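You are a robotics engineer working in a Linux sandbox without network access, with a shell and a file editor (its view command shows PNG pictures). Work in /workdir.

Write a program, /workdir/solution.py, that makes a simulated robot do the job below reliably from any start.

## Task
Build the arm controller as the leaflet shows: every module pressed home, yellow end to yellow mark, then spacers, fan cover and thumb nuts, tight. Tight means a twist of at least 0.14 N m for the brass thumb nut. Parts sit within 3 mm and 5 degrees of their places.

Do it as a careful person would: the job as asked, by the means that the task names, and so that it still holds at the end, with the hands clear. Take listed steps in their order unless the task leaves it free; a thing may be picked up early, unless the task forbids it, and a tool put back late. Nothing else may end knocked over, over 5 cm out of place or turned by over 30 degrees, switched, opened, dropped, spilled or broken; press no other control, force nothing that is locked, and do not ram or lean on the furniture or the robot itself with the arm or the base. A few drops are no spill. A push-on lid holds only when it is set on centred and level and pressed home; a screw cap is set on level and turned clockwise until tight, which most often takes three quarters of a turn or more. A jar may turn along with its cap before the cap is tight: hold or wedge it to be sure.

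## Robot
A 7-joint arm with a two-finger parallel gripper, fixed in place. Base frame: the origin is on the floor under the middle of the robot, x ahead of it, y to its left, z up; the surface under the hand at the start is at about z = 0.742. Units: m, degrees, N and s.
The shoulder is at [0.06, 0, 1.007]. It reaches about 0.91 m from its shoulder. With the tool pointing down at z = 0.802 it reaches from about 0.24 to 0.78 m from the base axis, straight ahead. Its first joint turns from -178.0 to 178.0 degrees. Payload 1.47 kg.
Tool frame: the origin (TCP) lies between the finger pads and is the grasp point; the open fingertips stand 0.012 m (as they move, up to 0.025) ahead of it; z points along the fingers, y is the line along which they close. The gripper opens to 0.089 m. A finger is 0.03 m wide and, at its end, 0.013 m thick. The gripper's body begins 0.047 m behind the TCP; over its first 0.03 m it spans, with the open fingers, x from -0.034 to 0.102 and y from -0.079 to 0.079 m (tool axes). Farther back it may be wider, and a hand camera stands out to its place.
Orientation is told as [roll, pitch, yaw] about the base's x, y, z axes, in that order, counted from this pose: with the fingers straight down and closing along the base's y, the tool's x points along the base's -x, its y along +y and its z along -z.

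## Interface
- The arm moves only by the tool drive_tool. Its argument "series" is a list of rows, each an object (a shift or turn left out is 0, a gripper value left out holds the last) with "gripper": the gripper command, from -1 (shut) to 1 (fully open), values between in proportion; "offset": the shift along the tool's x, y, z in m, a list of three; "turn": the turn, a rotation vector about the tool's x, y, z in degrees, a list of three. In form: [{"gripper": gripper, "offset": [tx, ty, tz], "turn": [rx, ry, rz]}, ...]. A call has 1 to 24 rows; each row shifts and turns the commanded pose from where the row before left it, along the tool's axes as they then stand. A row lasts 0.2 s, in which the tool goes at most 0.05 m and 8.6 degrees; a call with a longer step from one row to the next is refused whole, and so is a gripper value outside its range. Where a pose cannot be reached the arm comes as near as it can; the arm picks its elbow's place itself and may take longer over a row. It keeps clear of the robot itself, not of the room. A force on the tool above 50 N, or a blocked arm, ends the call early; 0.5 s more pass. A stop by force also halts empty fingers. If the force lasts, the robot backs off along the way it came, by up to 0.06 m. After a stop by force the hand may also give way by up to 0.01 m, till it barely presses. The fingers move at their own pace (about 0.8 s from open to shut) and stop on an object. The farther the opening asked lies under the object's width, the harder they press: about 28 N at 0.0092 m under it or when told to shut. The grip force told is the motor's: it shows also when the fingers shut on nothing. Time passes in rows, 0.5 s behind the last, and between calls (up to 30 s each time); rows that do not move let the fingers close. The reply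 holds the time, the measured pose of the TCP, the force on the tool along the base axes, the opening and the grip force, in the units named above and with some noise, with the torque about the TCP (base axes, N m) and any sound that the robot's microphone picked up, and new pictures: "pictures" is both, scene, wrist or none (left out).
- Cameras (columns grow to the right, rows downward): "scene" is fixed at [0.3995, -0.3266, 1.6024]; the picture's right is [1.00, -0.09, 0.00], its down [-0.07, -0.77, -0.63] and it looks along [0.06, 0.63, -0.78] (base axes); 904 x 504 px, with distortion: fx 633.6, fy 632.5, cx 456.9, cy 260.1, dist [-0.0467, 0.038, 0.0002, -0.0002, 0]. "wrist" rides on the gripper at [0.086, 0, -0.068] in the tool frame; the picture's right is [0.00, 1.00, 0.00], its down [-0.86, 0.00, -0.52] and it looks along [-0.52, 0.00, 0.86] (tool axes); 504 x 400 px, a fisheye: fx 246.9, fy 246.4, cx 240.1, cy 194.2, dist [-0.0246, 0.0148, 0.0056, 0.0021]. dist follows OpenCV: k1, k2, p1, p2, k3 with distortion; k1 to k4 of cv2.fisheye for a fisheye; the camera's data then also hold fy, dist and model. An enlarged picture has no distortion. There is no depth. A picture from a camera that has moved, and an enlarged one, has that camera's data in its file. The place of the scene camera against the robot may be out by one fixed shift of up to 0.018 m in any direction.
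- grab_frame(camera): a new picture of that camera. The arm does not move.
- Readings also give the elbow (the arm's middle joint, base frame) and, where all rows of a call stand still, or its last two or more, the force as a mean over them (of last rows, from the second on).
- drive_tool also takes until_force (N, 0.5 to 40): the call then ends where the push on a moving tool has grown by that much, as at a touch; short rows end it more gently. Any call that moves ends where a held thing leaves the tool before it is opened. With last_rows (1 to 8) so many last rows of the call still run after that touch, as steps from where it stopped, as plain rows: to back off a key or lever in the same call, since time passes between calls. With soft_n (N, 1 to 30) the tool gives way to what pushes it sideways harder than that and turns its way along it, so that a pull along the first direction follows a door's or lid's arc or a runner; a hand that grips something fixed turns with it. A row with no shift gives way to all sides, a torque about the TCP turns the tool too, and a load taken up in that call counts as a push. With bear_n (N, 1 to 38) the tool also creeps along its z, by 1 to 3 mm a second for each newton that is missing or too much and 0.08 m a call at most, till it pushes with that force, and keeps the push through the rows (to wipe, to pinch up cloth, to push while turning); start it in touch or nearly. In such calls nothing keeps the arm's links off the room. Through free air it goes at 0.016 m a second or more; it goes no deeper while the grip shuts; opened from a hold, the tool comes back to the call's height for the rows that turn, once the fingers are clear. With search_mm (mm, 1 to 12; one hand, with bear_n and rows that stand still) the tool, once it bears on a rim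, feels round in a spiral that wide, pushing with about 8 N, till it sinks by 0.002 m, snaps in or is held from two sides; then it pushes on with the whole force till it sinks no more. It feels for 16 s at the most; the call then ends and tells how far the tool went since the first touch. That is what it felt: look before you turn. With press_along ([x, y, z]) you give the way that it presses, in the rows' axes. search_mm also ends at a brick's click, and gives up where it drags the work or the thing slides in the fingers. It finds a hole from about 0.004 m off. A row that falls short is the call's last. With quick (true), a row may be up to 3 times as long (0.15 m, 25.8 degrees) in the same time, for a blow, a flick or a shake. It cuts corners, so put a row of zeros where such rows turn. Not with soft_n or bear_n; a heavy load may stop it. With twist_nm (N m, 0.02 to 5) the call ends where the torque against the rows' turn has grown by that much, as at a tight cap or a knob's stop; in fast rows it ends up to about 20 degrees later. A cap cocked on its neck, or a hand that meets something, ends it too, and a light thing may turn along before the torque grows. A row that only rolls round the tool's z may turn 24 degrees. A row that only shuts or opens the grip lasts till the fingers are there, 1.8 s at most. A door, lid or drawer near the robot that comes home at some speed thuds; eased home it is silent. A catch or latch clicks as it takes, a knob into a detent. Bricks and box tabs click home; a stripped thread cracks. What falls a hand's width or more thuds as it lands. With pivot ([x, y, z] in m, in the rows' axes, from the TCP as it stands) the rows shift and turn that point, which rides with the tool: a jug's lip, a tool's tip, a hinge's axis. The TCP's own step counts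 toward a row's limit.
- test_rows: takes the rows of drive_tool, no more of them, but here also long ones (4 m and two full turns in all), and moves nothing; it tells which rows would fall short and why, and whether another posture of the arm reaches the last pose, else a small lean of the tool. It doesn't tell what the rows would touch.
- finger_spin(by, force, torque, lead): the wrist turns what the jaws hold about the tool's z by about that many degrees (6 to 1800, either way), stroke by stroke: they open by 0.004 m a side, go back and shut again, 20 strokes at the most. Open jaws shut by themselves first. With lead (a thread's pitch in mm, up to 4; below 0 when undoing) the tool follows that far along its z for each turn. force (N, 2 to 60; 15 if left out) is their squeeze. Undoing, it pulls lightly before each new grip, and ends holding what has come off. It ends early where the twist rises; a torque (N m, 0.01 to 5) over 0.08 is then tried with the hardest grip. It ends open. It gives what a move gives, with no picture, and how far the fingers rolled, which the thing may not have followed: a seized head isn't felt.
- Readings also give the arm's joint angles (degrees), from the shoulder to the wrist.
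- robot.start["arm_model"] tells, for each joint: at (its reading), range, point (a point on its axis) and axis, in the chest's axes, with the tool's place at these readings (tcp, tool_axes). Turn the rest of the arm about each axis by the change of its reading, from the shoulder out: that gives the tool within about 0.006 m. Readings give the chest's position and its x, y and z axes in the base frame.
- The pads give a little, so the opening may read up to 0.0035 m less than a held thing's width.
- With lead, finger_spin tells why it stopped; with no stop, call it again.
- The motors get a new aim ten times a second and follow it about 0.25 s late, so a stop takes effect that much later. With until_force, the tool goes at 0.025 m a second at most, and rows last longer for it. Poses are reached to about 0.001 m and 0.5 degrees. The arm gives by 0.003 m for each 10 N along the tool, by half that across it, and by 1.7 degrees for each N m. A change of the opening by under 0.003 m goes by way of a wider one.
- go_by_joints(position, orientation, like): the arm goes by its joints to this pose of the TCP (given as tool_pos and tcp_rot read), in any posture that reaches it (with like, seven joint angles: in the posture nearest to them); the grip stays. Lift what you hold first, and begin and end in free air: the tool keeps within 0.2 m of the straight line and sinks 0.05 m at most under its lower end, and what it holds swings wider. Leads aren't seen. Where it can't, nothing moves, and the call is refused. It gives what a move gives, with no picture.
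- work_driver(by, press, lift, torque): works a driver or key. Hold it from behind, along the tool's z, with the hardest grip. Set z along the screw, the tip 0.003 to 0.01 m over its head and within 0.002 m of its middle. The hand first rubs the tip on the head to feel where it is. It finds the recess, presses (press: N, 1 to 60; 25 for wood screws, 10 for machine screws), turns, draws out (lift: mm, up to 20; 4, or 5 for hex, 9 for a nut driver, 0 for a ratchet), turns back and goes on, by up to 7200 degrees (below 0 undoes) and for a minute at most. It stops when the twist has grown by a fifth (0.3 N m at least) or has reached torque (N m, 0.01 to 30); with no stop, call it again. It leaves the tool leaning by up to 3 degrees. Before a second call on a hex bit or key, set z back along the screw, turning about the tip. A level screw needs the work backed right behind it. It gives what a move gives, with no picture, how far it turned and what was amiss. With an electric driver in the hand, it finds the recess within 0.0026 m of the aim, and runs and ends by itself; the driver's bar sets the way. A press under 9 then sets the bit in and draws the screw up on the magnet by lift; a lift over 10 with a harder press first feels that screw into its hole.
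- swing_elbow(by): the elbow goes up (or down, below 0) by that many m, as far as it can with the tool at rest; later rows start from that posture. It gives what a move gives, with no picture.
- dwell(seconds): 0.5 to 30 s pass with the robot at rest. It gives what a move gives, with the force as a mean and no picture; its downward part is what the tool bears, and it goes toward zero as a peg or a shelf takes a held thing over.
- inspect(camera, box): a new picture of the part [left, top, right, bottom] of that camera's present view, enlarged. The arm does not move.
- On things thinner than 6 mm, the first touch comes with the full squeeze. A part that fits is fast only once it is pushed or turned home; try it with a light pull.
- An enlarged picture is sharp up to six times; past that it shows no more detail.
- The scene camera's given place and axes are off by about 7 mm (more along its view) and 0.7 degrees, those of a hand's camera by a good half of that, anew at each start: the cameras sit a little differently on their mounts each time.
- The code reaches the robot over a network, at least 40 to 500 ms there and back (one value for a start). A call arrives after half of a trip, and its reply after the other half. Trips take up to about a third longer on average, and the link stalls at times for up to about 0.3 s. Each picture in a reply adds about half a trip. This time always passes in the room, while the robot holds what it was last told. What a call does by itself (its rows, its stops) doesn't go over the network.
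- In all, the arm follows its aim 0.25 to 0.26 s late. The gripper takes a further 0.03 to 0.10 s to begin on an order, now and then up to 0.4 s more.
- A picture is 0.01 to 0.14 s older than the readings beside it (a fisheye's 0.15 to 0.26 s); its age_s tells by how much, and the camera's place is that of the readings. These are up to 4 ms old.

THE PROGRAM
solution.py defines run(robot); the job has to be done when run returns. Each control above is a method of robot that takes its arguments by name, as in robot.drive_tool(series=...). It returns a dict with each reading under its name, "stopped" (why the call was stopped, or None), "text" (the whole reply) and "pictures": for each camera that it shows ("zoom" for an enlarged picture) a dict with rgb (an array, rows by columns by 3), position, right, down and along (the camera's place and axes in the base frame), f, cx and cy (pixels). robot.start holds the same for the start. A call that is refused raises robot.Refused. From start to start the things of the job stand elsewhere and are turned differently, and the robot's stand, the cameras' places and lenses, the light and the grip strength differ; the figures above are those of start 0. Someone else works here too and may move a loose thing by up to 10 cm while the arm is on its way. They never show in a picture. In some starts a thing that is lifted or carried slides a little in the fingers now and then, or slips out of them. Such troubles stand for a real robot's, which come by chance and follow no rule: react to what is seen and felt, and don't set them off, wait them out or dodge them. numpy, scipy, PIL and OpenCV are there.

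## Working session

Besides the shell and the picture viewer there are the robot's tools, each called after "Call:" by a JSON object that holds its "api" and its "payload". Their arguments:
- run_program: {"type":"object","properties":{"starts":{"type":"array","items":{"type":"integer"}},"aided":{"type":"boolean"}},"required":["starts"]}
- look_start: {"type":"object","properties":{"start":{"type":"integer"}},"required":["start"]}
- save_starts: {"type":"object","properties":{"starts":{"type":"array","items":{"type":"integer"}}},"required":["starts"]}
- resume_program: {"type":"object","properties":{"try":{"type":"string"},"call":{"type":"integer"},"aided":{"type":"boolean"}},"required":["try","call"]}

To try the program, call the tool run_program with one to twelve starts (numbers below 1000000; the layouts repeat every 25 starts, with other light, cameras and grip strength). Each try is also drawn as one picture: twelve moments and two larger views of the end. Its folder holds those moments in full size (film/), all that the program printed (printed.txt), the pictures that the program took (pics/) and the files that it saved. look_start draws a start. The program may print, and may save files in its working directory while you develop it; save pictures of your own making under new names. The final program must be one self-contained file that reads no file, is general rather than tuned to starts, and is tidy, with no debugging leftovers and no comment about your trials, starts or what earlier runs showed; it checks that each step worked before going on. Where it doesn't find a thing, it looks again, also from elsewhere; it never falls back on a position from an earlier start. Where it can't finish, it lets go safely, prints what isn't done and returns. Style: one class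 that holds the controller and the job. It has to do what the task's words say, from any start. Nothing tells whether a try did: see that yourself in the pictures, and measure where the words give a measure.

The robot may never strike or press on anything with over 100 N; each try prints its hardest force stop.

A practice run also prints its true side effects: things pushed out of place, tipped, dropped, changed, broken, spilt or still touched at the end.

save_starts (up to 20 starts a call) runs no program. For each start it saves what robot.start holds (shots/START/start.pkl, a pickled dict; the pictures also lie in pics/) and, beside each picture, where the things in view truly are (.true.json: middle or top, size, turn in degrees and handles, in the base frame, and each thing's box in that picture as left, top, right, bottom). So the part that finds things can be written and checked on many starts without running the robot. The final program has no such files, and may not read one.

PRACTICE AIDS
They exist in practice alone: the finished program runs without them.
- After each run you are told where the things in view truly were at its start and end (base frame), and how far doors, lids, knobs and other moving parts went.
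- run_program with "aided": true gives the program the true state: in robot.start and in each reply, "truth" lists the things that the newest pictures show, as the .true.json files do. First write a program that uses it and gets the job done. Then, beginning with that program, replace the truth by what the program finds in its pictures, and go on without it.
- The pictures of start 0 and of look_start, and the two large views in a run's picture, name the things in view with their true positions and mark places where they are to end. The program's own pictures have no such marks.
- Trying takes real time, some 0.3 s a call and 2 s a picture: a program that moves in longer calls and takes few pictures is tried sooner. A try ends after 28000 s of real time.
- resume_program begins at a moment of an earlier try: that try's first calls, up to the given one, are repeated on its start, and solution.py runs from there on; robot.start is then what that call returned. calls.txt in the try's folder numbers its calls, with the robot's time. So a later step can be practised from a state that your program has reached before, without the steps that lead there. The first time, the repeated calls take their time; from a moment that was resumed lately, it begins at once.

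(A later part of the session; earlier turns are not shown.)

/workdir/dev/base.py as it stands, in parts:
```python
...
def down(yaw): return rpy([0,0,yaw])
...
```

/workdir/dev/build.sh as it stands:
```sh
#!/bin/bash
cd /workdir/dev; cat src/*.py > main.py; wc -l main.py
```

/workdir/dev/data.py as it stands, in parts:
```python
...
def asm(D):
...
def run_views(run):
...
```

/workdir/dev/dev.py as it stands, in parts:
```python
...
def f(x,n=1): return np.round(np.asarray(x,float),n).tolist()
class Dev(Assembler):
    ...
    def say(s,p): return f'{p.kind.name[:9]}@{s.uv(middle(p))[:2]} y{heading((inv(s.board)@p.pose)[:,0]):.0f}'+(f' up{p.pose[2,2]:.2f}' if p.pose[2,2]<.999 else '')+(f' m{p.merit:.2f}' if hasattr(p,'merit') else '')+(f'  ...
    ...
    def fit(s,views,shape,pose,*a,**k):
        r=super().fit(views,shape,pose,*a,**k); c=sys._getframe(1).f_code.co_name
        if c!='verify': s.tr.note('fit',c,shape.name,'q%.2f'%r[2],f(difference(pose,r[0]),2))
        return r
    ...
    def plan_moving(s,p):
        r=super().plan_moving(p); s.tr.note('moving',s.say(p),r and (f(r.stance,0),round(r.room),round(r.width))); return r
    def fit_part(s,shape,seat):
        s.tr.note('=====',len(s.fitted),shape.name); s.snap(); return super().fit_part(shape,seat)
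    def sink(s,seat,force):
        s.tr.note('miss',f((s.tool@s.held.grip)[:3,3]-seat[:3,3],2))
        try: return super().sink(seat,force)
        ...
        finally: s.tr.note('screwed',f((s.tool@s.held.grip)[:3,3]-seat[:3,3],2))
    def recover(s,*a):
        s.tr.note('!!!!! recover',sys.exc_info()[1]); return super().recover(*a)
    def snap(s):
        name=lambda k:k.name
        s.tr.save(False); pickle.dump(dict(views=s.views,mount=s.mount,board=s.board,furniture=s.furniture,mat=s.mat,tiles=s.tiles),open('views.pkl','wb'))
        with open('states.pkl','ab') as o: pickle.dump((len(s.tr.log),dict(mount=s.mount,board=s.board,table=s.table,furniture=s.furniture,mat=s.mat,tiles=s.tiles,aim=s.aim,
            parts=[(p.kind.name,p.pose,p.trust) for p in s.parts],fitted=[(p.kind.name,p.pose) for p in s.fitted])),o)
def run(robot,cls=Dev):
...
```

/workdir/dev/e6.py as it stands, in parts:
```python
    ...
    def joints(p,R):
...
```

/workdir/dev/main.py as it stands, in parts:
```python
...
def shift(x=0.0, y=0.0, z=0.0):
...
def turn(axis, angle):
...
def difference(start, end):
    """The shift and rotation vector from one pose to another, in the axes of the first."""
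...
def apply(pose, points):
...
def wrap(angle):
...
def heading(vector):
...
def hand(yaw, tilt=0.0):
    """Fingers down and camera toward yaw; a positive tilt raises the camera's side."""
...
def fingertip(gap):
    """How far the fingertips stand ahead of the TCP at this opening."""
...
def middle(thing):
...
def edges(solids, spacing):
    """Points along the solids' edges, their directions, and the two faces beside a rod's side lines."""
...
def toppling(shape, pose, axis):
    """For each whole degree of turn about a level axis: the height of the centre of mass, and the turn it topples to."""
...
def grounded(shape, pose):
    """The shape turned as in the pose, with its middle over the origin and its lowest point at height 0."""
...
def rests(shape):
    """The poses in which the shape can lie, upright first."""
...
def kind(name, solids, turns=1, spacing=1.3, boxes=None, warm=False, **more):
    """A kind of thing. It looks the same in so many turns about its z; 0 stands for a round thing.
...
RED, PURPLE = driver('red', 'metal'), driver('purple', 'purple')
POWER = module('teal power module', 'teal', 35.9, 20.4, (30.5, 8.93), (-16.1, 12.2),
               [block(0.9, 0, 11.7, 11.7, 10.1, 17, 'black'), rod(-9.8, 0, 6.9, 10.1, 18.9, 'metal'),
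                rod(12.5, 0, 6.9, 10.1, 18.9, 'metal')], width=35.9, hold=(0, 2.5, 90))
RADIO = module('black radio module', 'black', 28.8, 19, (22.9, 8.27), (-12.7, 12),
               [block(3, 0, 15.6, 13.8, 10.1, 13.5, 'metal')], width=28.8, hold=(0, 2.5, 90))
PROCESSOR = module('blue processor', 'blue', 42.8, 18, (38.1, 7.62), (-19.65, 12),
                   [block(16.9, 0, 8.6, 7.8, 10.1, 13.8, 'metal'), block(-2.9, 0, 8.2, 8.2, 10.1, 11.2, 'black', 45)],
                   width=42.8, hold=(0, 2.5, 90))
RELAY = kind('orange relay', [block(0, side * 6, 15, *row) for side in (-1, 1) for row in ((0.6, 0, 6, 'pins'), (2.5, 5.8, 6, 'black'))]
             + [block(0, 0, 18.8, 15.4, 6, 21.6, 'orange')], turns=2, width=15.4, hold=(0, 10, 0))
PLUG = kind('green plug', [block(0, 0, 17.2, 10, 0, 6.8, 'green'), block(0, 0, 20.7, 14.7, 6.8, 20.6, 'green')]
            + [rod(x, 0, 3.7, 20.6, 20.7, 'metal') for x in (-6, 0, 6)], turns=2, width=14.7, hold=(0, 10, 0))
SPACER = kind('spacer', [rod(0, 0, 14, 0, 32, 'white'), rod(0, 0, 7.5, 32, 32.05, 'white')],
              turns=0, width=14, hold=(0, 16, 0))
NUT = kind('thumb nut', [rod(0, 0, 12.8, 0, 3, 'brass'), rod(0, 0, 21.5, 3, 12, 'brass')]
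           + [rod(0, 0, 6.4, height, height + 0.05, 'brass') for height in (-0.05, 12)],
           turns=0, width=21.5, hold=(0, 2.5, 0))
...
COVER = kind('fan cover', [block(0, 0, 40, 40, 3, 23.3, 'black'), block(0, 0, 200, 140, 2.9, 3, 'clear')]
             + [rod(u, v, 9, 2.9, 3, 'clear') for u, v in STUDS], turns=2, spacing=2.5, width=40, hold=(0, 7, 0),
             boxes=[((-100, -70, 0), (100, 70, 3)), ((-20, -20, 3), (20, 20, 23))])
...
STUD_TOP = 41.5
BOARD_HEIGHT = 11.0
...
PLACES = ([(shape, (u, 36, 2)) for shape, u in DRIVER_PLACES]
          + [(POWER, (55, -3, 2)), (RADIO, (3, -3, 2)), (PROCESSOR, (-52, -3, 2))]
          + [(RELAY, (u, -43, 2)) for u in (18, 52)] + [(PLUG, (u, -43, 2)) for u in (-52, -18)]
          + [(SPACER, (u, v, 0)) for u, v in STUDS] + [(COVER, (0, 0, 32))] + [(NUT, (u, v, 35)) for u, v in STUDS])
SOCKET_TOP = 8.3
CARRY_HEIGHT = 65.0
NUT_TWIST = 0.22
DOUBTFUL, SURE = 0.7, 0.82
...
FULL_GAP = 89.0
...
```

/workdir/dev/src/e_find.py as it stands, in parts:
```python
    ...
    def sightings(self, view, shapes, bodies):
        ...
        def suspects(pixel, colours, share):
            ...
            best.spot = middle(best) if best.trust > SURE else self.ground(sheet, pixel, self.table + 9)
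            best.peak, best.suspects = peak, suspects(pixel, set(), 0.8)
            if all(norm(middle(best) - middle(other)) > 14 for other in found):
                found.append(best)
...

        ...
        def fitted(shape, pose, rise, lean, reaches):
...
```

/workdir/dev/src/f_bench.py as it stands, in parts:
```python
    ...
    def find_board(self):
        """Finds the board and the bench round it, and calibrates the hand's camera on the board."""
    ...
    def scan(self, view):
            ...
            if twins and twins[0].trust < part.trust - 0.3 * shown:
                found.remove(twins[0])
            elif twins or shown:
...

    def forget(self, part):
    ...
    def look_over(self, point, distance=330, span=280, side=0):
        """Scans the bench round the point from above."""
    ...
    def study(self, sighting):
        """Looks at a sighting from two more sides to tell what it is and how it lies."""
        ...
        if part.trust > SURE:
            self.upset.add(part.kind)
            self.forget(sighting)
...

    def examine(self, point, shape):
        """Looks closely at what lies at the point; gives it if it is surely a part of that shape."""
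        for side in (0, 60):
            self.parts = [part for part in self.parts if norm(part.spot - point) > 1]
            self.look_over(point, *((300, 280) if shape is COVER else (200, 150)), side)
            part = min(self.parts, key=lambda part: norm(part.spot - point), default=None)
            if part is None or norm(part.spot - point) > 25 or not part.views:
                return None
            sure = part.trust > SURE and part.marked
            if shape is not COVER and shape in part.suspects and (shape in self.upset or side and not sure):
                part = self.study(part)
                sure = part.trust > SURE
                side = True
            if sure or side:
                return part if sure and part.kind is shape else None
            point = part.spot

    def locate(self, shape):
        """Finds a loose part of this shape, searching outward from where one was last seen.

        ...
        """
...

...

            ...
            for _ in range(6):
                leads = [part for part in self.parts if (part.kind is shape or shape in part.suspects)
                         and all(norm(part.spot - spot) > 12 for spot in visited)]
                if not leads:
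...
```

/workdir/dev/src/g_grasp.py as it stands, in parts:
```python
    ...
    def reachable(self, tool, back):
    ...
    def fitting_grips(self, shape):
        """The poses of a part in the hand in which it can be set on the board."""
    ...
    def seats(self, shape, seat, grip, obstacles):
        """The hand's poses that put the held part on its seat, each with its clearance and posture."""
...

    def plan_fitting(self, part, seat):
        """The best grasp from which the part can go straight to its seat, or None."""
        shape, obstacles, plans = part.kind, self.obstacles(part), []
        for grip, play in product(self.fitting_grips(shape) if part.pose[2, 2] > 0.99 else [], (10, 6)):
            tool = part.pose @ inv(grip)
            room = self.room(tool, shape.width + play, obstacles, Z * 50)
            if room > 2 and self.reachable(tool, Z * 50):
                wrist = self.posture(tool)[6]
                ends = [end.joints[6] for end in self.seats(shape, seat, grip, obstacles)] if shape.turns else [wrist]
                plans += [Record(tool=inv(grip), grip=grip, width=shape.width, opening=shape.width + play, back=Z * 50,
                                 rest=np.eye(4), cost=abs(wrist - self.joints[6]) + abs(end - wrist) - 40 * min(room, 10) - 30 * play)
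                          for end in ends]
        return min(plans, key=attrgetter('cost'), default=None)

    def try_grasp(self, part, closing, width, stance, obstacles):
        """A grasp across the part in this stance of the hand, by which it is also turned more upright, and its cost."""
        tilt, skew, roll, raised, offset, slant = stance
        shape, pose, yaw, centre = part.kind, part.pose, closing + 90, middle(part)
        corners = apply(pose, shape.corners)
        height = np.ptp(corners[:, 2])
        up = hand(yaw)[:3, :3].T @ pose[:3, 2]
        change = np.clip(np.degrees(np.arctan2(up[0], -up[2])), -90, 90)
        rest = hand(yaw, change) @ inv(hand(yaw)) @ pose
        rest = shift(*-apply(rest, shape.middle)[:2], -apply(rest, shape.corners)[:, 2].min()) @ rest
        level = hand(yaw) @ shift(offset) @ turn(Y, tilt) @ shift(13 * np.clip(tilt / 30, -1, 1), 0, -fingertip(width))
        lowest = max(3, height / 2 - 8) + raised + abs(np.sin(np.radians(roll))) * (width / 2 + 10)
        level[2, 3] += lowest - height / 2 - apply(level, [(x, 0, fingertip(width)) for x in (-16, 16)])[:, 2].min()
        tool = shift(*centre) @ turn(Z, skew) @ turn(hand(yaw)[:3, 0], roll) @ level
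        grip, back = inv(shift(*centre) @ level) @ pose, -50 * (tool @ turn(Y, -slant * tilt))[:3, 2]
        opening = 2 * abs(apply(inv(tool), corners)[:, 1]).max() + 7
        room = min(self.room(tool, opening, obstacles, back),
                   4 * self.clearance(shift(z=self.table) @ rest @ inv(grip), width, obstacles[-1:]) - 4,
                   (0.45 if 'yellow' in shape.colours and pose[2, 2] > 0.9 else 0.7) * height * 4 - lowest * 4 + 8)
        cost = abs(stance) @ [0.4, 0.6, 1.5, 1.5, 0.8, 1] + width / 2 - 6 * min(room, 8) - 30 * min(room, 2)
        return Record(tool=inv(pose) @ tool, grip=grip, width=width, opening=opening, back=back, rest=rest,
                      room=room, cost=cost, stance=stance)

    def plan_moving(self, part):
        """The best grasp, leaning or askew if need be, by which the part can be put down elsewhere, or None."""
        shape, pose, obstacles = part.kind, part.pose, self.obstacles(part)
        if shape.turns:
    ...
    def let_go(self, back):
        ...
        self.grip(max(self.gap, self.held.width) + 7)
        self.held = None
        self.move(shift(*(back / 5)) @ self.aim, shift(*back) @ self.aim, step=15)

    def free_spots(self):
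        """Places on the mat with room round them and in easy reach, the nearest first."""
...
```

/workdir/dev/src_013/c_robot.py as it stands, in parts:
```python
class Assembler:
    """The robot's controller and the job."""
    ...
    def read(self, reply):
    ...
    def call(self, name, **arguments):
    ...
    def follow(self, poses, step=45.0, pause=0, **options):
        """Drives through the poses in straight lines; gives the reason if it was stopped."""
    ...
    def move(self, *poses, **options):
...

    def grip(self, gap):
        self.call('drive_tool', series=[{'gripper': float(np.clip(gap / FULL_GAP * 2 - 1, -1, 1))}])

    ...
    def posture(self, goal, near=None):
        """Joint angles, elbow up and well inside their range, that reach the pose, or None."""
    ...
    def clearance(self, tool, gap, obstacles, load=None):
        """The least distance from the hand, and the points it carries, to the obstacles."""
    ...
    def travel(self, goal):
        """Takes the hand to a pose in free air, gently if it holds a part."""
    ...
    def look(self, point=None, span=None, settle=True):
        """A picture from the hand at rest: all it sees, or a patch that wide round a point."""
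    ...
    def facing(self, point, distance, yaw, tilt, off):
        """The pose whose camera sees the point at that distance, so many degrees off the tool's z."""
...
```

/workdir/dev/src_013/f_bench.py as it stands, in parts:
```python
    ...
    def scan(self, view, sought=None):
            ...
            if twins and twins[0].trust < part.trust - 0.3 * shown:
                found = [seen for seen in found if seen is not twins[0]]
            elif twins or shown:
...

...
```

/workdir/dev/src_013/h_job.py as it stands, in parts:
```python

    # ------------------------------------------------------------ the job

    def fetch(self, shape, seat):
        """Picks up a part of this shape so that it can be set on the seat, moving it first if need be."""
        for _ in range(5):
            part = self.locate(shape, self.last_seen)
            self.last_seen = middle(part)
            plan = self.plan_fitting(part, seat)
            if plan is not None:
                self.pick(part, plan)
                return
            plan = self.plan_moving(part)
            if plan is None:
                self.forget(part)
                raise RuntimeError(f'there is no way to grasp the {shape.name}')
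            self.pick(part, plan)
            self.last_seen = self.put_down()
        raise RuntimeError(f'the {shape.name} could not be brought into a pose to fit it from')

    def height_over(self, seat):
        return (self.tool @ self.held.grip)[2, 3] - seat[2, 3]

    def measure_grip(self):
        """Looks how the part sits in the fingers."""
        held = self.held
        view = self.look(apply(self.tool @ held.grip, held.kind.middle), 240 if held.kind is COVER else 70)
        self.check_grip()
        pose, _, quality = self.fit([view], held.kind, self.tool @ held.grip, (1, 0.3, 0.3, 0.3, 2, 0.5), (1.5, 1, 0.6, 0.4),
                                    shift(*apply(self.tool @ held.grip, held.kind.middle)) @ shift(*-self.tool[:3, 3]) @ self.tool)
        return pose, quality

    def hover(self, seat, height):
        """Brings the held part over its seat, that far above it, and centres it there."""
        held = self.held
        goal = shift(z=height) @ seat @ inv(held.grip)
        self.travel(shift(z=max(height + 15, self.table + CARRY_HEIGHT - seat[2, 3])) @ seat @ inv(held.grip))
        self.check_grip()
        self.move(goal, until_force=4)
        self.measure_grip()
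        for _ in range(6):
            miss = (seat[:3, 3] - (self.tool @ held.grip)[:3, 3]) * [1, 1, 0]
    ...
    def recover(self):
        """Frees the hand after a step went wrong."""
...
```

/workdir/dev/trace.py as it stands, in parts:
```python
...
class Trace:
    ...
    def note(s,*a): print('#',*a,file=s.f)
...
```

```bash
cd /workdir; python - <<'E'
p='dev/src/e_find.py'; s=open(p).read()
s=s.replace("best.peak, best.suspects = peak, suspects(pixel, set(), 0.8)","best.peak, best.suspects = peak, suspects(pixel, set(), 0.8)\n            best.suspects += [best.kind] * (best.kind not in best.suspects)")
open(p,'w').write(s)
p='dev/src/f_bench.py'; s=open(p).read()
s=s.replace("found.remove(twins[0])","found = [seen for seen in found if seen is not twins[0]]").replace("self.upset.add(part.kind)","self.upset.append(part.kind)")
a=s.index("    def examine("); b=s.index("    def locate(")
s=s[:a]+'''    def examine(self, point, shape):
        """Looks closely at what lies at the point; gives it if it is surely a part of that shape."""
        def sighting(point, side):
            self.parts = [part for part in self.parts if norm(part.spot - point) > 1]
            self.look_over(point, *((300, 280) if shape is COVER else (200, 150)), side)
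            near = [part for part in self.parts if part.views and norm(part.spot - point) < 25]
            return min(near, key=lambda part: norm(part.spot - point), default=None)

        def sure(part):
            return part.trust > SURE and part.marked

        part = sighting(point, 0)
        if part and not sure(part) and shape not in self.upset:
            part = sighting(part.spot, 60)
        if part and shape is not COVER and shape in part.suspects and (shape in self.upset or not sure(part)):
            part = self.study(part)
        return part if part and sure(part) and part.kind is shape else None

'''+s[b:]
s=s.replace('''                leads = [part for part in self.parts if (part.kind is shape or shape in part.suspects)
                         and all(norm(part.spot - spot) > 12 for spot in visited)]''','''                leads = [part for part in self.parts
                         if shape in part.suspects and all(norm(part.spot - spot) > 12 for spot in visited)]''')
open(p,'w').write(s)

p='dev/src/c_robot.py'; s=open(p).read()
s=s.replace('''        self.held = None
        self.clicked = False
        self.last_seen = None
''','''        self.upset = []
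        self.held = None
        self.clicked = False
        self.dropped = False
        self.last_seen = None
''')
s=s.replace('''    def grip(self, gap):''','''    def settle(self, goal, axes, tolerance):
        """Corrects, along these base axes, what the joints' friction leaves between the hand and its goal."""
        for _ in range(6):
            miss = (goal - self.tool)[:3, 3] * axes
            if norm(miss) < tolerance or self.follow([shift(*miss) @ self.aim], pause=1, until_force=5):
                return

    def grip(self, gap):''')
open(p,'w').write(s)

p='dev/src/g_grasp.py'; s=open(p).read()
a=s.index("    def plan_fitting(")
s=s[:a]+'''    def plan_fitting(self, part, seat):
        """The best grasp from which the part can go straight to its seat, or None."""
        shape, obstacles, plans = part.kind, self.obstacles(part), []
        for grip, play in product(self.fitting_grips(shape) if part.pose[2, 2] > 0.99 else [], (10, 6)):
            tool = part.pose @ inv(grip)
            room = self.room(tool, shape.width + play, obstacles, Z * 50)
            if room > 2 and self.reachable(tool, Z * 50):
                wrist = self.posture(tool)[6]
                ends = [end.joints[6] for end in self.seats(shape, seat, grip, obstacles)] if shape.turns else [wrist]
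                plans += [Record(tool=inv(grip), grip=grip, width=shape.width, opening=shape.width + play, back=Z * 50,
                                 rest=np.eye(4), tolerance=2,
                                 cost=abs(wrist - self.joints[6]) + abs(end - wrist) - 40 * min(room, 10) - 30 * play)
                          for end in ends]
        return min(plans, key=attrgetter('cost'), default=None)

    def try_grasp(self, part, side, stance, obstacles):
        """The grasp from that side with the hand in this stance, and what it costs.

        The stance tells how the hand tilts, how far it then turns the part about the line of the jaws, how it is
        askew and rolled, how high and how far along the fingertips stand, and how steeply they come down.
        """
        tilt, turned, skew, roll, raised, offset, steep = stance
        shape, pose, centre = part.kind, part.pose, shift(*middle(part))
        tips = hand(side.yaw) @ shift(offset) @ turn(Y, tilt)
        tips[2, 3] = apply(pose, shape.corners)[:, 2].min() - centre[2, 3] + raised + 16 * abs(np.sin(np.radians(tilt)))
        along, across, ahead = apply(inv(centre @ tips) @ pose, shape.edges[0]).T
        depth, width = np.minimum(15 - abs(along), -ahead), np.ptp(across)
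        overlap = min(depth[face > face.max() - 0.3].max() for face in (across, -across)) - abs(np.radians(roll)) * width / 2
        square = tips @ shift(0, (across.min() + across.max()) / 2, -fingertip(width))
        tool = centre @ turn(Z, skew) @ turn(hand(side.yaw)[:3, 0], roll) @ square
        back = -50 * (tool @ turn(Y, -steep * tilt))[:3, 2]
        opening = 2 * abs(apply(inv(tool) @ pose, shape.corners)[:, 1]).max() + 7
        room = min(self.room(tool, opening, obstacles, back), 2 * (overlap - 3))
        grip, rest = inv(centre @ square) @ pose, grounded(shape, turn(tips[:3, 1], turned) @ pose)
        drop = max(0, 1.5 - self.clearance(shift(z=self.table) @ rest @ inv(grip), width, obstacles[-1:]))
        end = side.ends[round(turned) % 360]
        fall = drop + side.heights[round(turned) % 360] - side.heights[end]
        upright = (turn(tips[:3, 1], end) @ pose)[2, 2]
        lean = np.degrees(np.arccos(np.clip(abs(upright) if shape is SPACER else upright, -1, 1)))
        cost = (abs(stance) @ [0.4, 0, 0.6, 1.5, 1, 0.3, 1] + width / 2 + side.slope + 12 * fall + lean + 100 * (lean > 15)
                - 6 * min(room, 8) - 60 * min(room, 2))
        return Record(tool=inv(pose) @ tool, grip=grip, width=width, opening=opening, back=back, rest=rest, tolerance=width - 5,
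                      room=room, cost=cost, stance=stance, side=side, fall=fall, lean=lean)

    def plan_moving(self, part):
        """The best grasp by which the part can be put down elsewhere, and more upright if it has fallen; or None."""
        shape, pose, obstacles, starts, plans = part.kind, part.pose, self.obstacles(part), [], []
        if shape.turns:
            lines = [pose[:3, 0], pose[:3, 1]]
        elif abs(pose[2, 2]) > 0.9:
            lines = [turn(Z, yaw)[:3, 0] for yaw in range(0, 180, 30)]
        else:
            lines = [np.cross(Z, pose[:3, 2])]
        for line, yaw in product(lines + [pose[:3, 2]] * (shape is not SPACER), (90, -90)):
            if abs(line[2]) < 0.5:
                side = Record(yaw=heading(line) + yaw, slope=100 * abs(line[2]))
                side.heights, side.ends = toppling(shape, pose, hand(side.yaw)[:3, 1])
                turns = {np.clip(wrap(end), -105, 105) for end in side.ends if abs(wrap(end)) < 130}
                starts += [self.try_grasp(part, side, np.array([tilt, turned, 0, 0, 2.5, 0, 0.0]), obstacles)
                           for turned in turns for tilt in (-38, -25, -12, 0, 20, 40, 55, 67) if -40 < tilt + turned < 70]
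        limits = np.array([[-40, -110, -30, -25, 2, -20, 0], [72, 110, 30, 25, 25, 20, 1]])
        steps = np.r_[np.eye(7), -np.eye(7)] * [12, 6, 12, 10, 3, 6, 0.5]
        for plan in sorted(starts, key=lambda start: start.cost + 40 * min(start.room, 2))[:30]:
            for size, step in product((1, 1, 0.5, 0.5, 0.5, 0.25, 0.25), steps):
                other = self.try_grasp(part, plan.side, (plan.stance + size * step).clip(*limits), obstacles)
                plan = min(plan, other, key=attrgetter('cost'))
            if plan.room >= 1.5 and self.reachable(pose @ plan.tool, plan.back):
                plans.append(plan)
            if len(plans) >= 6 and max(plan.room for plan in plans) > 5:
                break
        return min(plans, key=attrgetter('cost'), default=None)

    def pick(self, part, plan):
        """Checks from just above that the part is still there, takes it and lifts it."""
        shape = part.kind
        self.travel(shift(*plan.back) @ part.pose @ plan.tool)
        self.grip(plan.opening)
        view = self.look(middle(part), 260 if shape is COVER else 110)
        lean = 0.01 if part.pose[2, 2] > 0.9999 else 3
        pose = self.fit(part.views + [view], shape, part.pose, (1, 1, 1, lean, lean, 3), (1.5, 1, 0.6, 0.4))[0]
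        (met, lacking), (before, lacked) = (self.support(seen, shape, pose) for seen in (view, part.views[0]))
        if met / (met + lacking + 1) < 0.65 * before / (before + lacked + 1):
            raise RuntimeError(f'the {shape.name} is not where it was')
        tool = pose @ plan.tool
        self.move(shift(*(plan.back / 2)) @ tool)
        if not self.follow([tool], until_force=5, pause=2):
            self.settle(tool, (1, 1, 1), 1.3)
        elif self.tool[2, 3] > tool[2, 3] + 2:
            self.upset.append(shape)
            self.move(shift(*plan.back) @ self.aim)
            raise RuntimeError(f'the fingers met something on their way to the {shape.name}')
        self.grip(0)
        self.forget(part)
        miss = difference(self.tool, tool)
        self.held = Record(kind=shape, grip=shift(miss[0], 0, miss[2]) @ plan.grip, rest=plan.rest, width=self.gap,
                           origin=pose, tolerance=plan.tolerance)
        if abs(self.gap - plan.width) > plan.tolerance:
            self.let_go(plan.back)
            self.lose(shape)
            raise RuntimeError(f'the fingers did not close on the {shape.name} as they should')
        self.move(shift(z=8) @ self.aim, shift(*(plan.back * [1, 1, 0] + Z * CARRY_HEIGHT)) @ self.aim, step=20)
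        self.check_grip()

    def check_grip(self):
        if abs(self.gap - self.held.width) > self.held.tolerance or self.gap < 4:
            raise RuntimeError(f'the {self.held.kind.name} has slipped')

    def lose(self, shape):
        """Notes that a part lies somewhere under the hand, in whatever way."""
        self.upset.append(shape)
        self.held, self.dropped, self.last_seen = None, True, np.r_[self.tool[:2, 3], self.table]

    def let_go(self, back):
        """Opens the fingers a little and draws them back."""
        self.grip(max(self.gap, self.held.width) + 7)
        self.held = None
        self.move(shift(*(back / 5)) @ self.aim, shift(*back) @ self.aim, step=15)

    def free_spots(self):
        """Places on the mat with room round them, in easy reach and well away from its edge, the nearest first."""
        (left, front), (right, back) = self.mat
        cells = np.array(list(product(np.arange(left + 50, right - 50, 12), np.arange(front + 35, back, 12), [-BOARD_HEIGHT])))
        spots, obstacles = apply(self.board, cells), self.obstacles()[:-1]
        room = (obstacles[..., :3] @ (spots + Z * 2).T + obstacles[..., 3:]).max(1).min(0)
        cost = (norm(spots - self.tool[:3, 3], axis=1) / 20 - np.minimum(room, 60) + np.maximum(front + 100 - cells[:, 1], 0) / 3
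                + np.maximum(abs(norm(spots[:, :2], axis=1) - 490) - 130, 0))
        return spots[np.argsort(cost)]

    def put_down(self):
        """Sets the held part on a free spot of the mat."""
        held, obstacles = self.held, self.obstacles()
        if held.kind is COVER:
            poses = [held.origin]
        else:
            poses = (shift(*spot) @ turn(Z, side + heading(spot) - heading((held.rest @ inv(held.grip))[:, 1]) - 90) @ held.rest
                     for spot in self.free_spots()[:240:3] for side in (0, 45, -45, 90, -90, 135, -135, 180))
        for pose in poses:
            tool = pose @ inv(held.grip)
            back = 50 * (Z - tool[:3, 2]) / norm(Z - tool[:3, 2])
            if held.kind is COVER or (self.clearance(tool, held.width + 7, obstacles[:-1]) > 8 and self.reachable(tool, Z * CARRY_HEIGHT)
                                      and self.room(shift(z=10) @ tool, held.width + 7, obstacles, back) > 5):
                break
        else:
            raise RuntimeError(f'there is no room to put the {held.kind.name} down')
        self.travel(shift(z=CARRY_HEIGHT) @ tool)
        self.move(shift(z=25) @ tool, step=20)
        self.check_grip()
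        self.follow([shift(z=-8) @ tool], until_force=2.5)
        self.last_seen = apply(pose, held.kind.middle)
        self.upset.append(held.kind)
        self.parts.append(Record(kind=held.kind, pose=pose, trust=1.0, spot=self.last_seen, suspects=[held.kind], views=[]))
        if self.tool[2, 3] > tool[2, 3] + 13:
            raise RuntimeError(f'something lies where the {held.kind.name} was to go')
        self.let_go(back)
'''
open(p,'w').write(s)

open('dev/src/h_job.py','w').write('''
    # ------------------------------------------------------------ the job

    def fetch(self, shape, seat):
        """Picks up a part of this shape so that it can be set on the seat, moving or righting it first if need be."""
        for _ in range(6):
            part = self.locate(shape)
            plan = self.plan_fitting(part, seat)
            if plan is not None:
                self.pick(part, plan)
                return
            plan = self.plan_moving(part)
            if plan is None:
                raise RuntimeError(f'there is no way to grasp the {shape.name}')
            self.pick(part, plan)
            self.put_down()
        raise RuntimeError(f'the {shape.name} could not be brought into a pose to fit it from')

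    def height_over(self, seat):
        return (self.tool @ self.held.grip)[2, 3] - seat[2, 3]

    def measure_grip(self):
        """Looks whether the part has slid down in the fingers, and allows for it."""
        held, pose = self.held, self.tool @ self.held.grip
        view = self.look(apply(pose, held.kind.middle), 240 if held.kind is COVER else 70)
        self.check_grip()
        frame = shift(*(apply(pose, held.kind.middle) - self.tool[:3, 3])) @ self.tool
        fits = [self.fit([view], held.kind, shift(z=-slide) @ pose, (0.5, 0.3, 1 if slide else 0.3, 0.3, 2, 0.5),
                         (1.2, 0.8, 0.5, 0.4), shift(z=-slide) @ frame) for slide in (0, 2.5, 5, 7.5)]
        seen, _, quality = max(fits, key=lambda fit: fit[2])
        if quality > fits[0][2] + 0.06:
            held.grip = shift(z=pose[2, 3] - seen[2, 3]) @ held.grip

    def hover(self, seat, height):
        """Brings the held part over its seat, that far above it, and centres it there."""
        self.travel(shift(z=max(height + 20, self.table + CARRY_HEIGHT - seat[2, 3])) @ seat @ inv(self.held.grip))
        self.measure_grip()
        goal = shift(z=height) @ seat @ inv(self.held.grip)
        if self.follow([goal], until_force=2.5):
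            self.follow([shift(z=3) @ self.aim], until_force=4)
        self.check_grip()
        self.settle(goal, (1, 1, 0), 0.3)

    def sink(self, seat, force):
        """Lowers the held part until it bears that force, feeling for the way in if it stops short."""
        self.follow([shift(z=-self.height_over(seat) - 3 - force / 2) @ self.aim], until_force=force)
        if self.height_over(seat) > 1.5 and not self.clicked:
            self.feel(force)
        self.check_grip()
        if abs(self.height_over(seat)) > 5:
            raise RuntimeError(f'the {self.held.kind.name} does not go home')

    def feel(self, force):
        self.call('drive_tool', series=[{}] * 3, bear_n=max(10, force), search_mm=3)
        self.aim = self.tool

    def holds(self):
        """Whether the held part withstands a light pull."""
        start = self.tool
        self.aim = start
        stop = self.follow([shift(z=4) @ start], until_force=2.5)
        self.follow([start], until_force=4)
        self.check_grip()
        return bool(stop)

    def press_home(self, seat):
        self.sink(seat, 20)
        if not self.clicked:
            self.feel(25)
        if not self.clicked and not (abs(self.height_over(seat)) < 1.5 and self.holds()):
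            raise RuntimeError(f'the {self.held.kind.name} does not hold')

    def screw_on(self, seat):
        """Starts the nut on its stud, checks that the thread has caught, and runs it down until it is tight."""
        self.follow([shift(z=-self.height_over(seat)) @ self.aim], until_force=2)
        self.call('drive_tool', series=[{'turn': [0, 0, 15]}] * 17, bear_n=3)
        if not self.holds():
            raise RuntimeError('the nut did not catch its thread')
        start = self.tool[2, 3]
        for _ in range(6):
            reply = self.call('finger_spin', by=1440, force=20, torque=NUT_TWIST, lead=1)
            self.aim = self.tool
            if 'torque asked' in (reply['stopped'] or '') and start - self.tool[2, 3] > 3.5:
                return
        self.held = None
        raise LookupError('a nut did not come tight')

    def fit_part(self, shape, seat):
        """Fetches one part, sets it on its seat and lets go."""
        self.fetch(shape, seat)
        ends = list(self.seats(shape, seat, self.held.grip, self.obstacles()))
        if not ends:
            raise RuntimeError(f'the seat of the {shape.name} is out of reach')
        seat = min(ends, key=lambda end: abs(end.joints[6] - self.joints[6]) - 40 * min(end.room, 14)).pose
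        on_studs = shape in (SPACER, COVER, NUT)
        self.hover(seat, self.board[2, 3] + (STUD_TOP if on_studs else SOCKET_TOP) + 3 - seat[2, 3])
        self.clicked = False
        if shape is NUT:
            self.screw_on(seat)
        elif on_studs:
            self.sink(seat, 6)
        else:
            self.press_home(seat)
        self.fitted.append(Record(kind=shape, pose=seat))
        self.needed.pop(0)
        self.let_go(Z * 50)

    def free_hand(self):
        """Raises the hand clear of the work, and puts down what it still holds."""
        if self.held is not None and self.gap < 4:
            self.lose(self.held.kind)
        rise = self.table + CARRY_HEIGHT + (75 if self.held else 35) - self.tool[2, 3]
        if rise > 0:
            self.follow([shift(z=rise) @ self.aim], step=20, until_force=20)
        if self.held is not None:
            self.held.tolerance = FULL_GAP
            self.check_grip()
            self.put_down()

    def assemble(self):
        self.find_board()
        for tile in self.tiles:
            self.look_over(tile, span=260)
        for step, (shape, place) in enumerate(PLACES):
            self.last_seen = self.board[:3, 3]
            for attempt in range(10):
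                try:
                    if attempt:
                        self.free_hand()
                    if len(self.fitted) == step:
                        self.fit_part(shape, self.board @ shift(*place))
                    break
                except RuntimeError as trouble:
                    print(f'Trying again: {trouble}.')
            else:
                raise LookupError(f'the {shape.name} could not be fitted')

    def work(self):
        self.assemble()
        self.travel(self.facing(self.board[:3, 3], 330, heading(self.board[:3, 3] - self.shoulder), 10, 12))
        self.look(self.board[:3, 3], 280)


def run(robot):
    Assembler(robot).work()
''')
p='dev/dev.py'; s=open(p).read()
s=s.replace("r and (f(r.stance,0),round(r.room),round(r.width))","r and (f(r.stance,0),'room',round(r.room),'w',round(r.width),'fall',round(r.fall,1),'lean',round(r.lean))")
s=s.replace("if c!='verify': s.tr.note('fit'","if c not in('verify','fitted'): s.tr.note('fit'")
s=s.replace('''    def recover(s,*a):
        s.tr.note('!!!!! recover',sys.exc_info()[1]); return super().recover(*a)
''','''    def study(s,p):
        r=super().study(p); s.tr.note('studied',s.say(r),'q%.2f'%r.quality,'z%.1f'%(apply(r.pose,r.kind.corners)[:,2].min()-s.table),[k.name[:4] for k in r.suspects]); return r
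    def support(s,*a):
        r=super().support(*a)
        if sys._getframe(2).f_code.co_name=='pick': s.tr.note('support %.2f'%(r[0]/(sum(r)+1)))
        return r
    def measure_grip(s):
        g=s.held.grip; super().measure_grip()
        if g is not s.held.grip: s.tr.note('SLID',f(s.held.grip[2,3]-g[2,3]))
''')
s=s.replace("s.snap(); return super().fit_part(shape,seat)","""s.snap()
        try: return super().fit_part(shape,seat)
        except RuntimeError as e: s.tr.note('!!!!!',e); raise""")
s=s.replace("parts=[(p.kind.name,p.pose,p.trust) for p in s.parts]","parts=[(p.kind.name,p.pose,p.trust) for p in s.parts],upset=[k.name for k in s.upset]")
open(p,'w').write(s)
E
dev/build.sh; cd dev; python -c "import dev"; cd ..; cat tmp/lay.py | head -40
```

```text
1341 main.py
import sys; sys.path.insert(0,'/workdir/dev')
from fit import *
tiles=[]
for s in range(13):
    st=pickle.load(open(f'shots/{s}/start.pkl','rb')); p=st['pictures']['scene']
    T=json.load(open(f'shots/{s}/pics/000_scene.true.json')); T=T if isinstance(T,list) else T['things']
    hsv=cv2.cvtColor(p['rgb'],cv2.COLOR_RGB2HSV); m=((hsv[...,0]>55)&(hsv[...,0]<88)&(hsv[...,1]>110)).astype(np.uint8); m=cv2.morphologyEx(m,cv2.MORPH_CLOSE,np.ones((3,3)))
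    n,l,ss,_=cv2.connectedComponentsWithStats(m); yy,xx=np.nonzero(l==1+ss[1:,4].argmax()); q=onplane(p,np.c_[xx,yy],.7526); (cx,cy),(w,h),a=cv2.minAreaRect((q[:,:2]*1e3).astype(np.float32))
    if w<h: a+=90
    if np.dot([-np.sin(np.radians(a)),np.cos(np.radians(a))],[cx,cy])<0: a+=180
    g=np.stack(np.meshgrid(np.arange(-450,450,1.8),np.arange(450,-250,-1.8)),-1); W=np.c_[g.reshape(-1,2)/1e3,np.zeros(g.size//2)]@Rz(a).T+[cx/1e3,cy/1e3,.745]
    im=cv2.remap(p['rgb'],project(p,W).reshape(g.shape).astype(np.float32),None,cv2.INTER_LINEAR)[...,::-1].copy()
    for t in T:
        u,v,_=(np.array(t['centre'])-[cx/1e3,cy/1e3,0])@Rz(a)*1e3; r=np.hypot(t['centre'][0]-.06,t['centre'][1])
        cv2.circle(im,(int((u+450)/1.8),int((450-v)/1.8)),11,(0,0,255) if r>.71 else (0,255,255),1)
        if v>200 or r>.8: print(s,t['name'],t['centre'],round(u),round(v),round(r,3))
    print('start',s,len(T),'board',round(cx),round(cy),round((a+180)%360-180),st['tool_pos'],st['tcp_rot'])
    cv2.putText(im,str(s),(5,20),0,.7,(0,255,255),2); tiles.append(im)
tiles+= [tiles[0]*0]*3
cv2.imwrite('tmp/m.png',np.vstack([np.hstack(tiles[i:i+4]) for i in range(0,16,4)]))
```

```bash
cd /workdir; cat > tmp/p1.py <<'E'
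import os; os.environ['OMP_NUM_THREADS']=os.environ['OPENBLAS_NUM_THREADS']='1'
import sys; sys.path.insert(0,'/workdir/dev')
from data import *
import time
D=run_views('013_start0'); a=asm(D); a.mount=D['mount']; a.board=D['board']; a.table=a.board[2,3]-11; a.furniture=D['furniture']; a.mat=D['mat']
rng=np.random.default_rng(int(sys.argv[1]))
for K in [RED,POWER,RADIO,PROCESSOR,RELAY,PLUG,SPACER,NUT][int(sys.argv[1])%2::2]:
  for rest in rests(K)[1:]:
    P=apply(a.board,(rng.choice([-1,1])*rng.uniform(160,280),rng.uniform(-120,100),-11))
    part=Record(kind=K,pose=shift(*P)@turn(Z,rng.uniform(0,360))@rest,trust=1); a.parts=[part]; t=time.time()
    p=a.plan_moving(part)
    print(K.name[:8],'lean%.0f'%np.degrees(np.arccos(rest[2,2].clip(-1,1))),'xz%.1f'%rest[2,0],'r%.0f'%norm(P[:2]),p and (p.stance.round(0).tolist(),'room%.1f w%.1f fall%.1f lean%.0f cost%.0f'%(p.room,p.width,p.fall,p.lean,p.cost)),'%.1fs'%(time.time()-t),flush=True)
E
(python tmp/p1.py 0 > tmp/o0 2>&1 & python tmp/p1.py 1 > tmp/o1 2>&1; wait); cat tmp/o0 tmp/o1
```

```text
red driv lean102 xz0.0 r539 ([-20.0, 88.0, 0.0, 0.0, 2.0, 4.0, 0.0], 'room5.0 w21.0 fall1.3 lean0 cost-113') 0.9s
red driv lean180 xz0.0 r730 ([34.0, -63.0, 0.0, 0.0, 3.0, 0.0, 0.0], 'room9.3 w15.5 fall0.0 lean117 cost74') 1.2s
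red driv lean102 xz0.0 r716 ([0.0, 0.0, 0.0, 0.0, 3.0, 0.0, 0.0], 'room10.0 w21.0 fall0.0 lean102 cost48') 1.8s
red driv lean99 xz-1.0 r669 ([0.0, 0.0, 0.0, 0.0, 3.0, 0.0, 0.0], 'room9.3 w15.5 fall0.0 lean99 cost42') 1.8s
red driv lean117 xz0.9 r680 ([0.0, 0.0, 0.0, 0.0, 3.0, 0.0, 0.0], 'room9.3 w15.5 fall0.0 lean117 cost60') 2.2s
black ra lean91 xz0.0 r607 ([-25.0, 78.0, 0.0, 0.0, 2.0, 6.0, 0.0], 'room7.8 w28.8 fall1.7 lean0 cost-118') 0.7s
black ra lean180 xz0.0 r546 ([0.0, 0.0, 0.0, 0.0, 2.0, 0.0, 0.0], 'room4.7 w19.0 fall0.0 lean180 cost144') 4.6s
black ra lean91 xz0.0 r619 ([-25.0, 78.0, 12.0, 0.0, 2.0, 6.0, 0.0], 'room8.0 w28.8 fall1.7 lean0 cost-112') 0.9s
black ra lean71 xz-0.9 r554 ([-24.0, 65.0, 0.0, 0.0, 3.0, 6.0, 0.0], 'room7.2 w19.0 fall1.1 lean0 cost-126') 0.8s
black ra lean90 xz-1.0 r651 ([49.0, -88.0, 6.0, 0.0, 2.0, -4.0, 0.0], 'room6.0 w19.0 fall0.5 lean0 cost-113') 1.5s
black ra lean90 xz1.0 r596 ([-38.0, 86.0, 0.0, 0.0, 4.0, 6.0, 0.0], 'room7.1 w19.0 fall0.8 lean0 cost-122') 0.8s
black ra lean71 xz0.9 r525 ([40.0, -65.0, 0.0, 0.0, 4.0, 0.0, 0.0], 'room9.3 w19.0 fall1.3 lean0 cost-123') 1.2s
orange r lean90 xz0.0 r604 ([-22.0, 90.0, 0.0, 0.0, 3.0, 6.0, 0.0], 'room8.5 w18.8 fall0.0 lean0 cost-145') 0.9s
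orange r lean180 xz0.0 r638 ([-20.0, 86.0, 0.0, 0.0, 4.0, 6.0, 0.0], 'room8.3 w15.4 fall0.5 lean90 cost50') 1.2s
orange r lean90 xz-1.0 r460 ([-22.0, 90.0, 0.0, 0.0, 3.0, 6.0, 0.0], 'room9.2 w15.4 fall0.0 lean0 cost-146') 1.0s
spacer lean90 xz0.0 r575 ([-22.0, 90.0, 0.0, 0.0, 2.0, 2.0, 0.0], 'room3.9 w14.0 fall0.0 lean0 cost-125') 1.2s
teal pow lean122 xz0.0 r444 ([0.0, 0.0, 0.0, 0.0, 2.0, 0.0, 0.0], 'room8.9 w35.9 fall0.0 lean122 cost74') 1.2s
teal pow lean141 xz0.0 r608 ([8.0, -18.0, 0.0, 0.0, 2.0, 0.0, 0.0], 'room8.9 w35.9 fall0.0 lean122 cost78') 0.9s
teal pow lean180 xz0.0 r409 ([-38.0, 106.0, 9.0, 0.0, 2.0, 0.0, 0.0], 'room7.7 w20.4 fall0.0 lean73 cost41') 0.9s
teal pow lean141 xz0.0 r474 ([8.0, -18.0, 0.0, 0.0, 2.0, 0.0, 0.0], 'room8.8 w35.9 fall0.0 lean122 cost78') 0.9s
teal pow lean122 xz0.0 r430 ([0.0, 0.0, 0.0, 0.0, 2.0, 0.0, 0.0], 'room8.9 w35.9 fall0.0 lean122 cost74') 1.4s
teal pow lean73 xz-1.0 r456 ([40.0, -70.0, 0.0, 0.0, 5.0, 0.0, 0.0], 'room7.5 w20.4 fall0.8 lean0 cost-124') 1.2s
teal pow lean103 xz-1.0 r616 ([-35.0, 103.0, 0.0, 0.0, 5.0, 6.0, 0.0], 'room6.1 w20.4 fall0.2 lean0 cost-123') 0.9s
teal pow lean119 xz0.9 r524 ([-38.0, 106.0, 0.0, 0.0, 3.0, 4.0, 0.0], 'room9.6 w20.4 fall3.3 lean0 cost-99') 1.2s
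teal pow lean73 xz1.0 r673 ([43.0, -72.0, 0.0, 0.0, 4.0, 0.0, 0.0], 'room6.8 w20.4 fall0.4 lean0 cost-125') 0.8s
blue pro lean87 xz0.0 r573 ([0.0, 0.0, 0.0, 0.0, 2.0, 0.0, 0.0], 'room9.8 w42.8 fall0.0 lean87 cost43') 0.8s
blue pro lean180 xz0.0 r609 ([-4.0, 6.0, 0.0, 0.0, 2.0, 3.0, 0.0], 'room4.6 w18.0 fall0.0 lean174 cost140') 1.3s
blue pro lean87 xz0.0 r631 ([-22.0, 74.0, 0.0, 0.0, 3.0, 6.0, 0.0], 'room8.1 w42.8 fall1.6 lean0 cost-114') 0.9s
blue pro lean74 xz-1.0 r583 ([58.0, -74.0, 0.0, 0.0, 3.0, 0.0, 0.0], 'room7.1 w18.0 fall0.0 lean0 cost-127') 0.8s
blue pro lean174 xz0.1 r681 ([-28.0, 100.0, 0.0, 0.0, 2.0, 8.0, 0.0], 'room2.0 w18.0 fall0.0 lean74 cost66') 0.8s
blue pro lean74 xz1.0 r699 ([58.0, -74.0, 0.0, 0.0, 3.0, 0.0, 0.0], 'room7.1 w18.0 fall0.0 lean0 cost-127') 0.7s
green pl lean90 xz0.0 r606 ([-23.0, 90.0, 0.0, 0.0, 3.0, 6.0, 0.0], 'room7.3 w20.7 fall0.0 lean0 cost-140') 0.7s
green pl lean180 xz0.0 r599 ([-22.0, 90.0, 0.0, 0.0, 2.0, 6.0, 0.0], 'room6.1 w14.7 fall0.0 lean90 cost54') 1.2s
green pl lean90 xz-1.0 r534 ([-22.0, 90.0, 0.0, 0.0, 3.0, 6.0, 0.0], 'room9.2 w14.7 fall0.0 lean0 cost-147') 0.8s
thumb nu lean90 xz0.0 r470 ([67.0, -82.0, 9.0, 0.0, 2.0, 2.0, 0.0], 'room4.5 w21.5 fall0.8 lean0 cost-92') 1.3s
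thumb nu lean180 xz0.0 r699 ([0.0, 0.0, 0.0, 0.0, 2.0, 0.0, 0.0], 'room7.1 w21.5 fall0.0 lean180 cost131') 0.9s
```

```bash
cd /workdir; python - <<'E'
p='dev/src/g_grasp.py'; s=open(p).read()
s=s.replace("overlap = min(depth[face > face.max() - 0.3].max() for face in (across, -across))","overlap = min((depth - 2.5 * (face.max() - face)).max() for face in (across, -across))")
a=s.index("                starts += [self.try_grasp(part, side"); b=s.index("    def pick(")
s=s[:a]+'''                for turned, tilt in product(turns, (-38, -25, -12, 0, 20, 40, 55, 67)):
                    if -40 < tilt + turned < 70:
                        start = min((self.try_grasp(part, side, np.array([tilt, turned, 0, 0, 2.5, offset, 0.0]), obstacles)
                                     for offset in (-10, 0, 10)), key=attrgetter('cost'))
                        starts.setdefault(round(start.lean / 15), []).append(start)
        limits = np.array([[-40, -110, -30, -25, 2, -20, 0], [72, 110, 30, 25, 25, 20, 1]])
        steps = np.r_[np.eye(7), -np.eye(7)] * [12, 6, 12, 10, 3, 6, 0.5]
        for outcome in sorted(starts):
            for plan in sorted(starts[outcome], key=attrgetter('cost'))[:24]:
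                for size, step in product((1, 1, 0.5, 0.5, 0.5, 0.25, 0.25), steps):
                    other = self.try_grasp(part, plan.side, (plan.stance + size * step).clip(*limits), obstacles)
                    plan = min(plan, other, key=attrgetter('cost'))
                if plan.room >= 1.5 and plan.fall < 7 and self.reachable(pose @ plan.tool, plan.back):
                    plans.append(plan)
                if len(plans) >= 4 and max(plan.room for plan in plans) > 5:
                    return min(plans, key=attrgetter('cost'))
        return min(plans, key=attrgetter('cost'), default=None)

'''+s[b:]
s=s.replace("self.obstacles(part), [], []\n        if shape.turns:","self.obstacles(part), {}, []\n        if shape.turns:")
open(p,'w').write(s)
E
dev/build.sh; (python tmp/p1.py 0 > tmp/o0 2>&1 & python tmp/p1.py 1 > tmp/o1 2>&1; wait); cat tmp/o0 tmp/o1 | grep -v "lean0 " | sed 's/\.0,/,/g'
```

```text
1345 main.py
red driv lean180 xz0.0 r730 ([-12, 78, 0, 0, 3, 10, 0.0], 'room8.8 w21.0 fall0.0 lean102 cost56') 1.4s
red driv lean102 xz0.0 r716 ([0, 0, 0, 0, 3, 0, 0.0], 'room10.0 w21.0 fall0.0 lean102 cost48') 2.0s
red driv lean117 xz0.9 r680 ([0, 0, 0, 0, 3, 0, 0.0], 'room9.3 w15.5 fall0.0 lean117 cost60') 3.0s
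black ra lean180 xz0.0 r546 ([-20, 88, 0, 0, 2, 2, 0.0], 'room3.3 w19.0 fall0.0 lean90 cost71') 3.8s
orange r lean180 xz0.0 r638 ([-22, 90, 0, 0, 3, 7, 0.0], 'room7.1 w15.4 fall0.0 lean90 cost49') 1.1s
teal pow lean122 xz0.0 r444 ([0, 0, 0, 0, 2, 0, 0.0], 'room8.9 w35.9 fall0.0 lean122 cost74') 1.2s
teal pow lean141 xz0.0 r608 ([8, -18, 0, 0, 2, 0, 0.0], 'room8.9 w35.9 fall0.0 lean122 cost78') 0.8s
teal pow lean180 xz0.0 r409 ([-32, 102, 9, 0, 3, 2, 0.0], 'room8.5 w20.4 fall0.2 lean73 cost40') 1.1s
teal pow lean141 xz0.0 r474 ([8, -18, 0, 0, 2, 0, 0.0], 'room8.8 w35.9 fall0.0 lean122 cost78') 0.7s
teal pow lean122 xz0.0 r430 ([0, 0, 0, 0, 2, 0, 0.0], 'room8.9 w35.9 fall0.0 lean122 cost74') 1.4s
blue pro lean180 xz0.0 r609 ([-26, 94, 0, 0, 2, -2, 0.0], 'room2.4 w18.0 fall0.6 lean74 cost69') 3.0s
blue pro lean174 xz0.1 r681 ([67, -100, 0, 0, 2, -4, 0.0], 'room2.8 w18.0 fall0.0 lean74 cost76') 2.6s
green pl lean180 xz0.0 r599 ([-22, 88, 0, 0, 3, 6, 0.0], 'room6.7 w14.7 fall0.4 lean90 cost55') 0.9s
thumb nu lean180 xz0.0 r699 ([61, -74, 0, 0, 2, 10, 0.0], 'room2.1 w21.5 fall1.0 lean90 cost109') 4.7s
```

```bash
cd /workdir; cat > tmp/p2.py <<'E'
import sys; sys.path.insert(0,'/workdir/dev')
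from data import *
D=run_views('013_start0'); a=asm(D); a.mount=D['mount']; a.board=D['board']; a.table=a.board[2,3]-11; a.furniture=D['furniture']; a.mat=D['mat']
K=POWER; rest=rests(K)[1]; P=apply(a.board,(-200,-50,-11))
part=Record(kind=K,pose=shift(*P)@rest,trust=1); a.parts=[part]; ob=a.obstacles(part)
for yaw in (90,-90):
    side=Record(yaw=heading(part.pose[:3,0])+yaw,slope=0); side.heights,side.ends=toppling(K,part.pose,hand(side.yaw)[:3,1])
    print(np.unique(side.ends), side.heights[::10].round(1))
    for tilt,t in ((-38,105),(67,-105)):
        for off in (-15,-8,0,8,15):
            p=a.try_grasp(part,side,np.array([tilt,t,0,0,2.5,off,0.]),ob); print(tilt,t,off,'room%.1f fall%.1f lean%.0f cost%.0f'%(p.room,p.fall,p.lean,p.cost), a.reachable(part.pose@p.tool,p.back))
E
python tmp/p2.py
```

```text
[  0  19  58  97 116 238] [ 8.3  8.5  8.5  8.7  8.7  8.4  8.2  8.6  8.8  8.7  8.5  8.4  8.7  9.5 10.  10.3 11.3 12.6 13.6 14.1 14.2 13.9 13.2 12.  11.2 12.5 13.5 14.1 14.2 14.  13.2 12.1 10.8
 10.2  9.8  9.2]
-38 105 -15 room8.3 fall22.4 lean122 cost363 True
-38 105 -8 room6.9 fall15.6 lean122 cost286 True
-38 105 0 room-3.0 fall7.9 lean122 cost550 True
-38 105 8 room-12.8 fall0.2 lean122 cost1110 True
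-38 105 15 room-21.5 fall0.2 lean122 cost1681 True
67 -105 -15 room-23.5 fall2.2 lean0 cost1630 False
67 -105 -8 room-10.6 fall2.2 lean0 cost778 False
67 -105 0 room-0.6 fall4.0 lean0 cost137 False
67 -105 8 room-1.5 fall11.7 lean0 cost287 False
67 -105 15 room-0.9 fall18.5 lean0 cost332 False
[  0 122 244 263 302 341] [ 8.3  9.2  9.8 10.2 10.8 12.1 13.2 14.  14.2 14.1 13.5 12.5 11.2 12.  13.2 13.9 14.2 14.1 13.6 12.6 11.3 10.3 10.   9.5  8.7  8.4  8.5  8.7  8.8  8.6  8.2  8.4  8.7
  8.7  8.5  8.5]
-38 105 -15 room0.1 fall22.1 lean0 cost298 True
-38 105 -8 room8.3 fall15.3 lean0 cost54 True
-38 105 0 room8.3 fall7.6 lean0 cost-41 True
-38 105 8 room-0.9 fall2.2 lean0 cost123 True
-38 105 15 room-9.5 fall2.2 lean0 cost694 True
67 -105 -15 room-35.2 fall0.2 lean122 cost2599 False
67 -105 -8 room-22.3 fall0.2 lean122 cost1747 False
67 -105 0 room-12.0 fall4.3 lean122 cost1115 False
67 -105 8 room-8.2 fall12.0 lean122 cost960 False
67 -105 15 room-4.9 fall18.8 lean122 cost824 False
```

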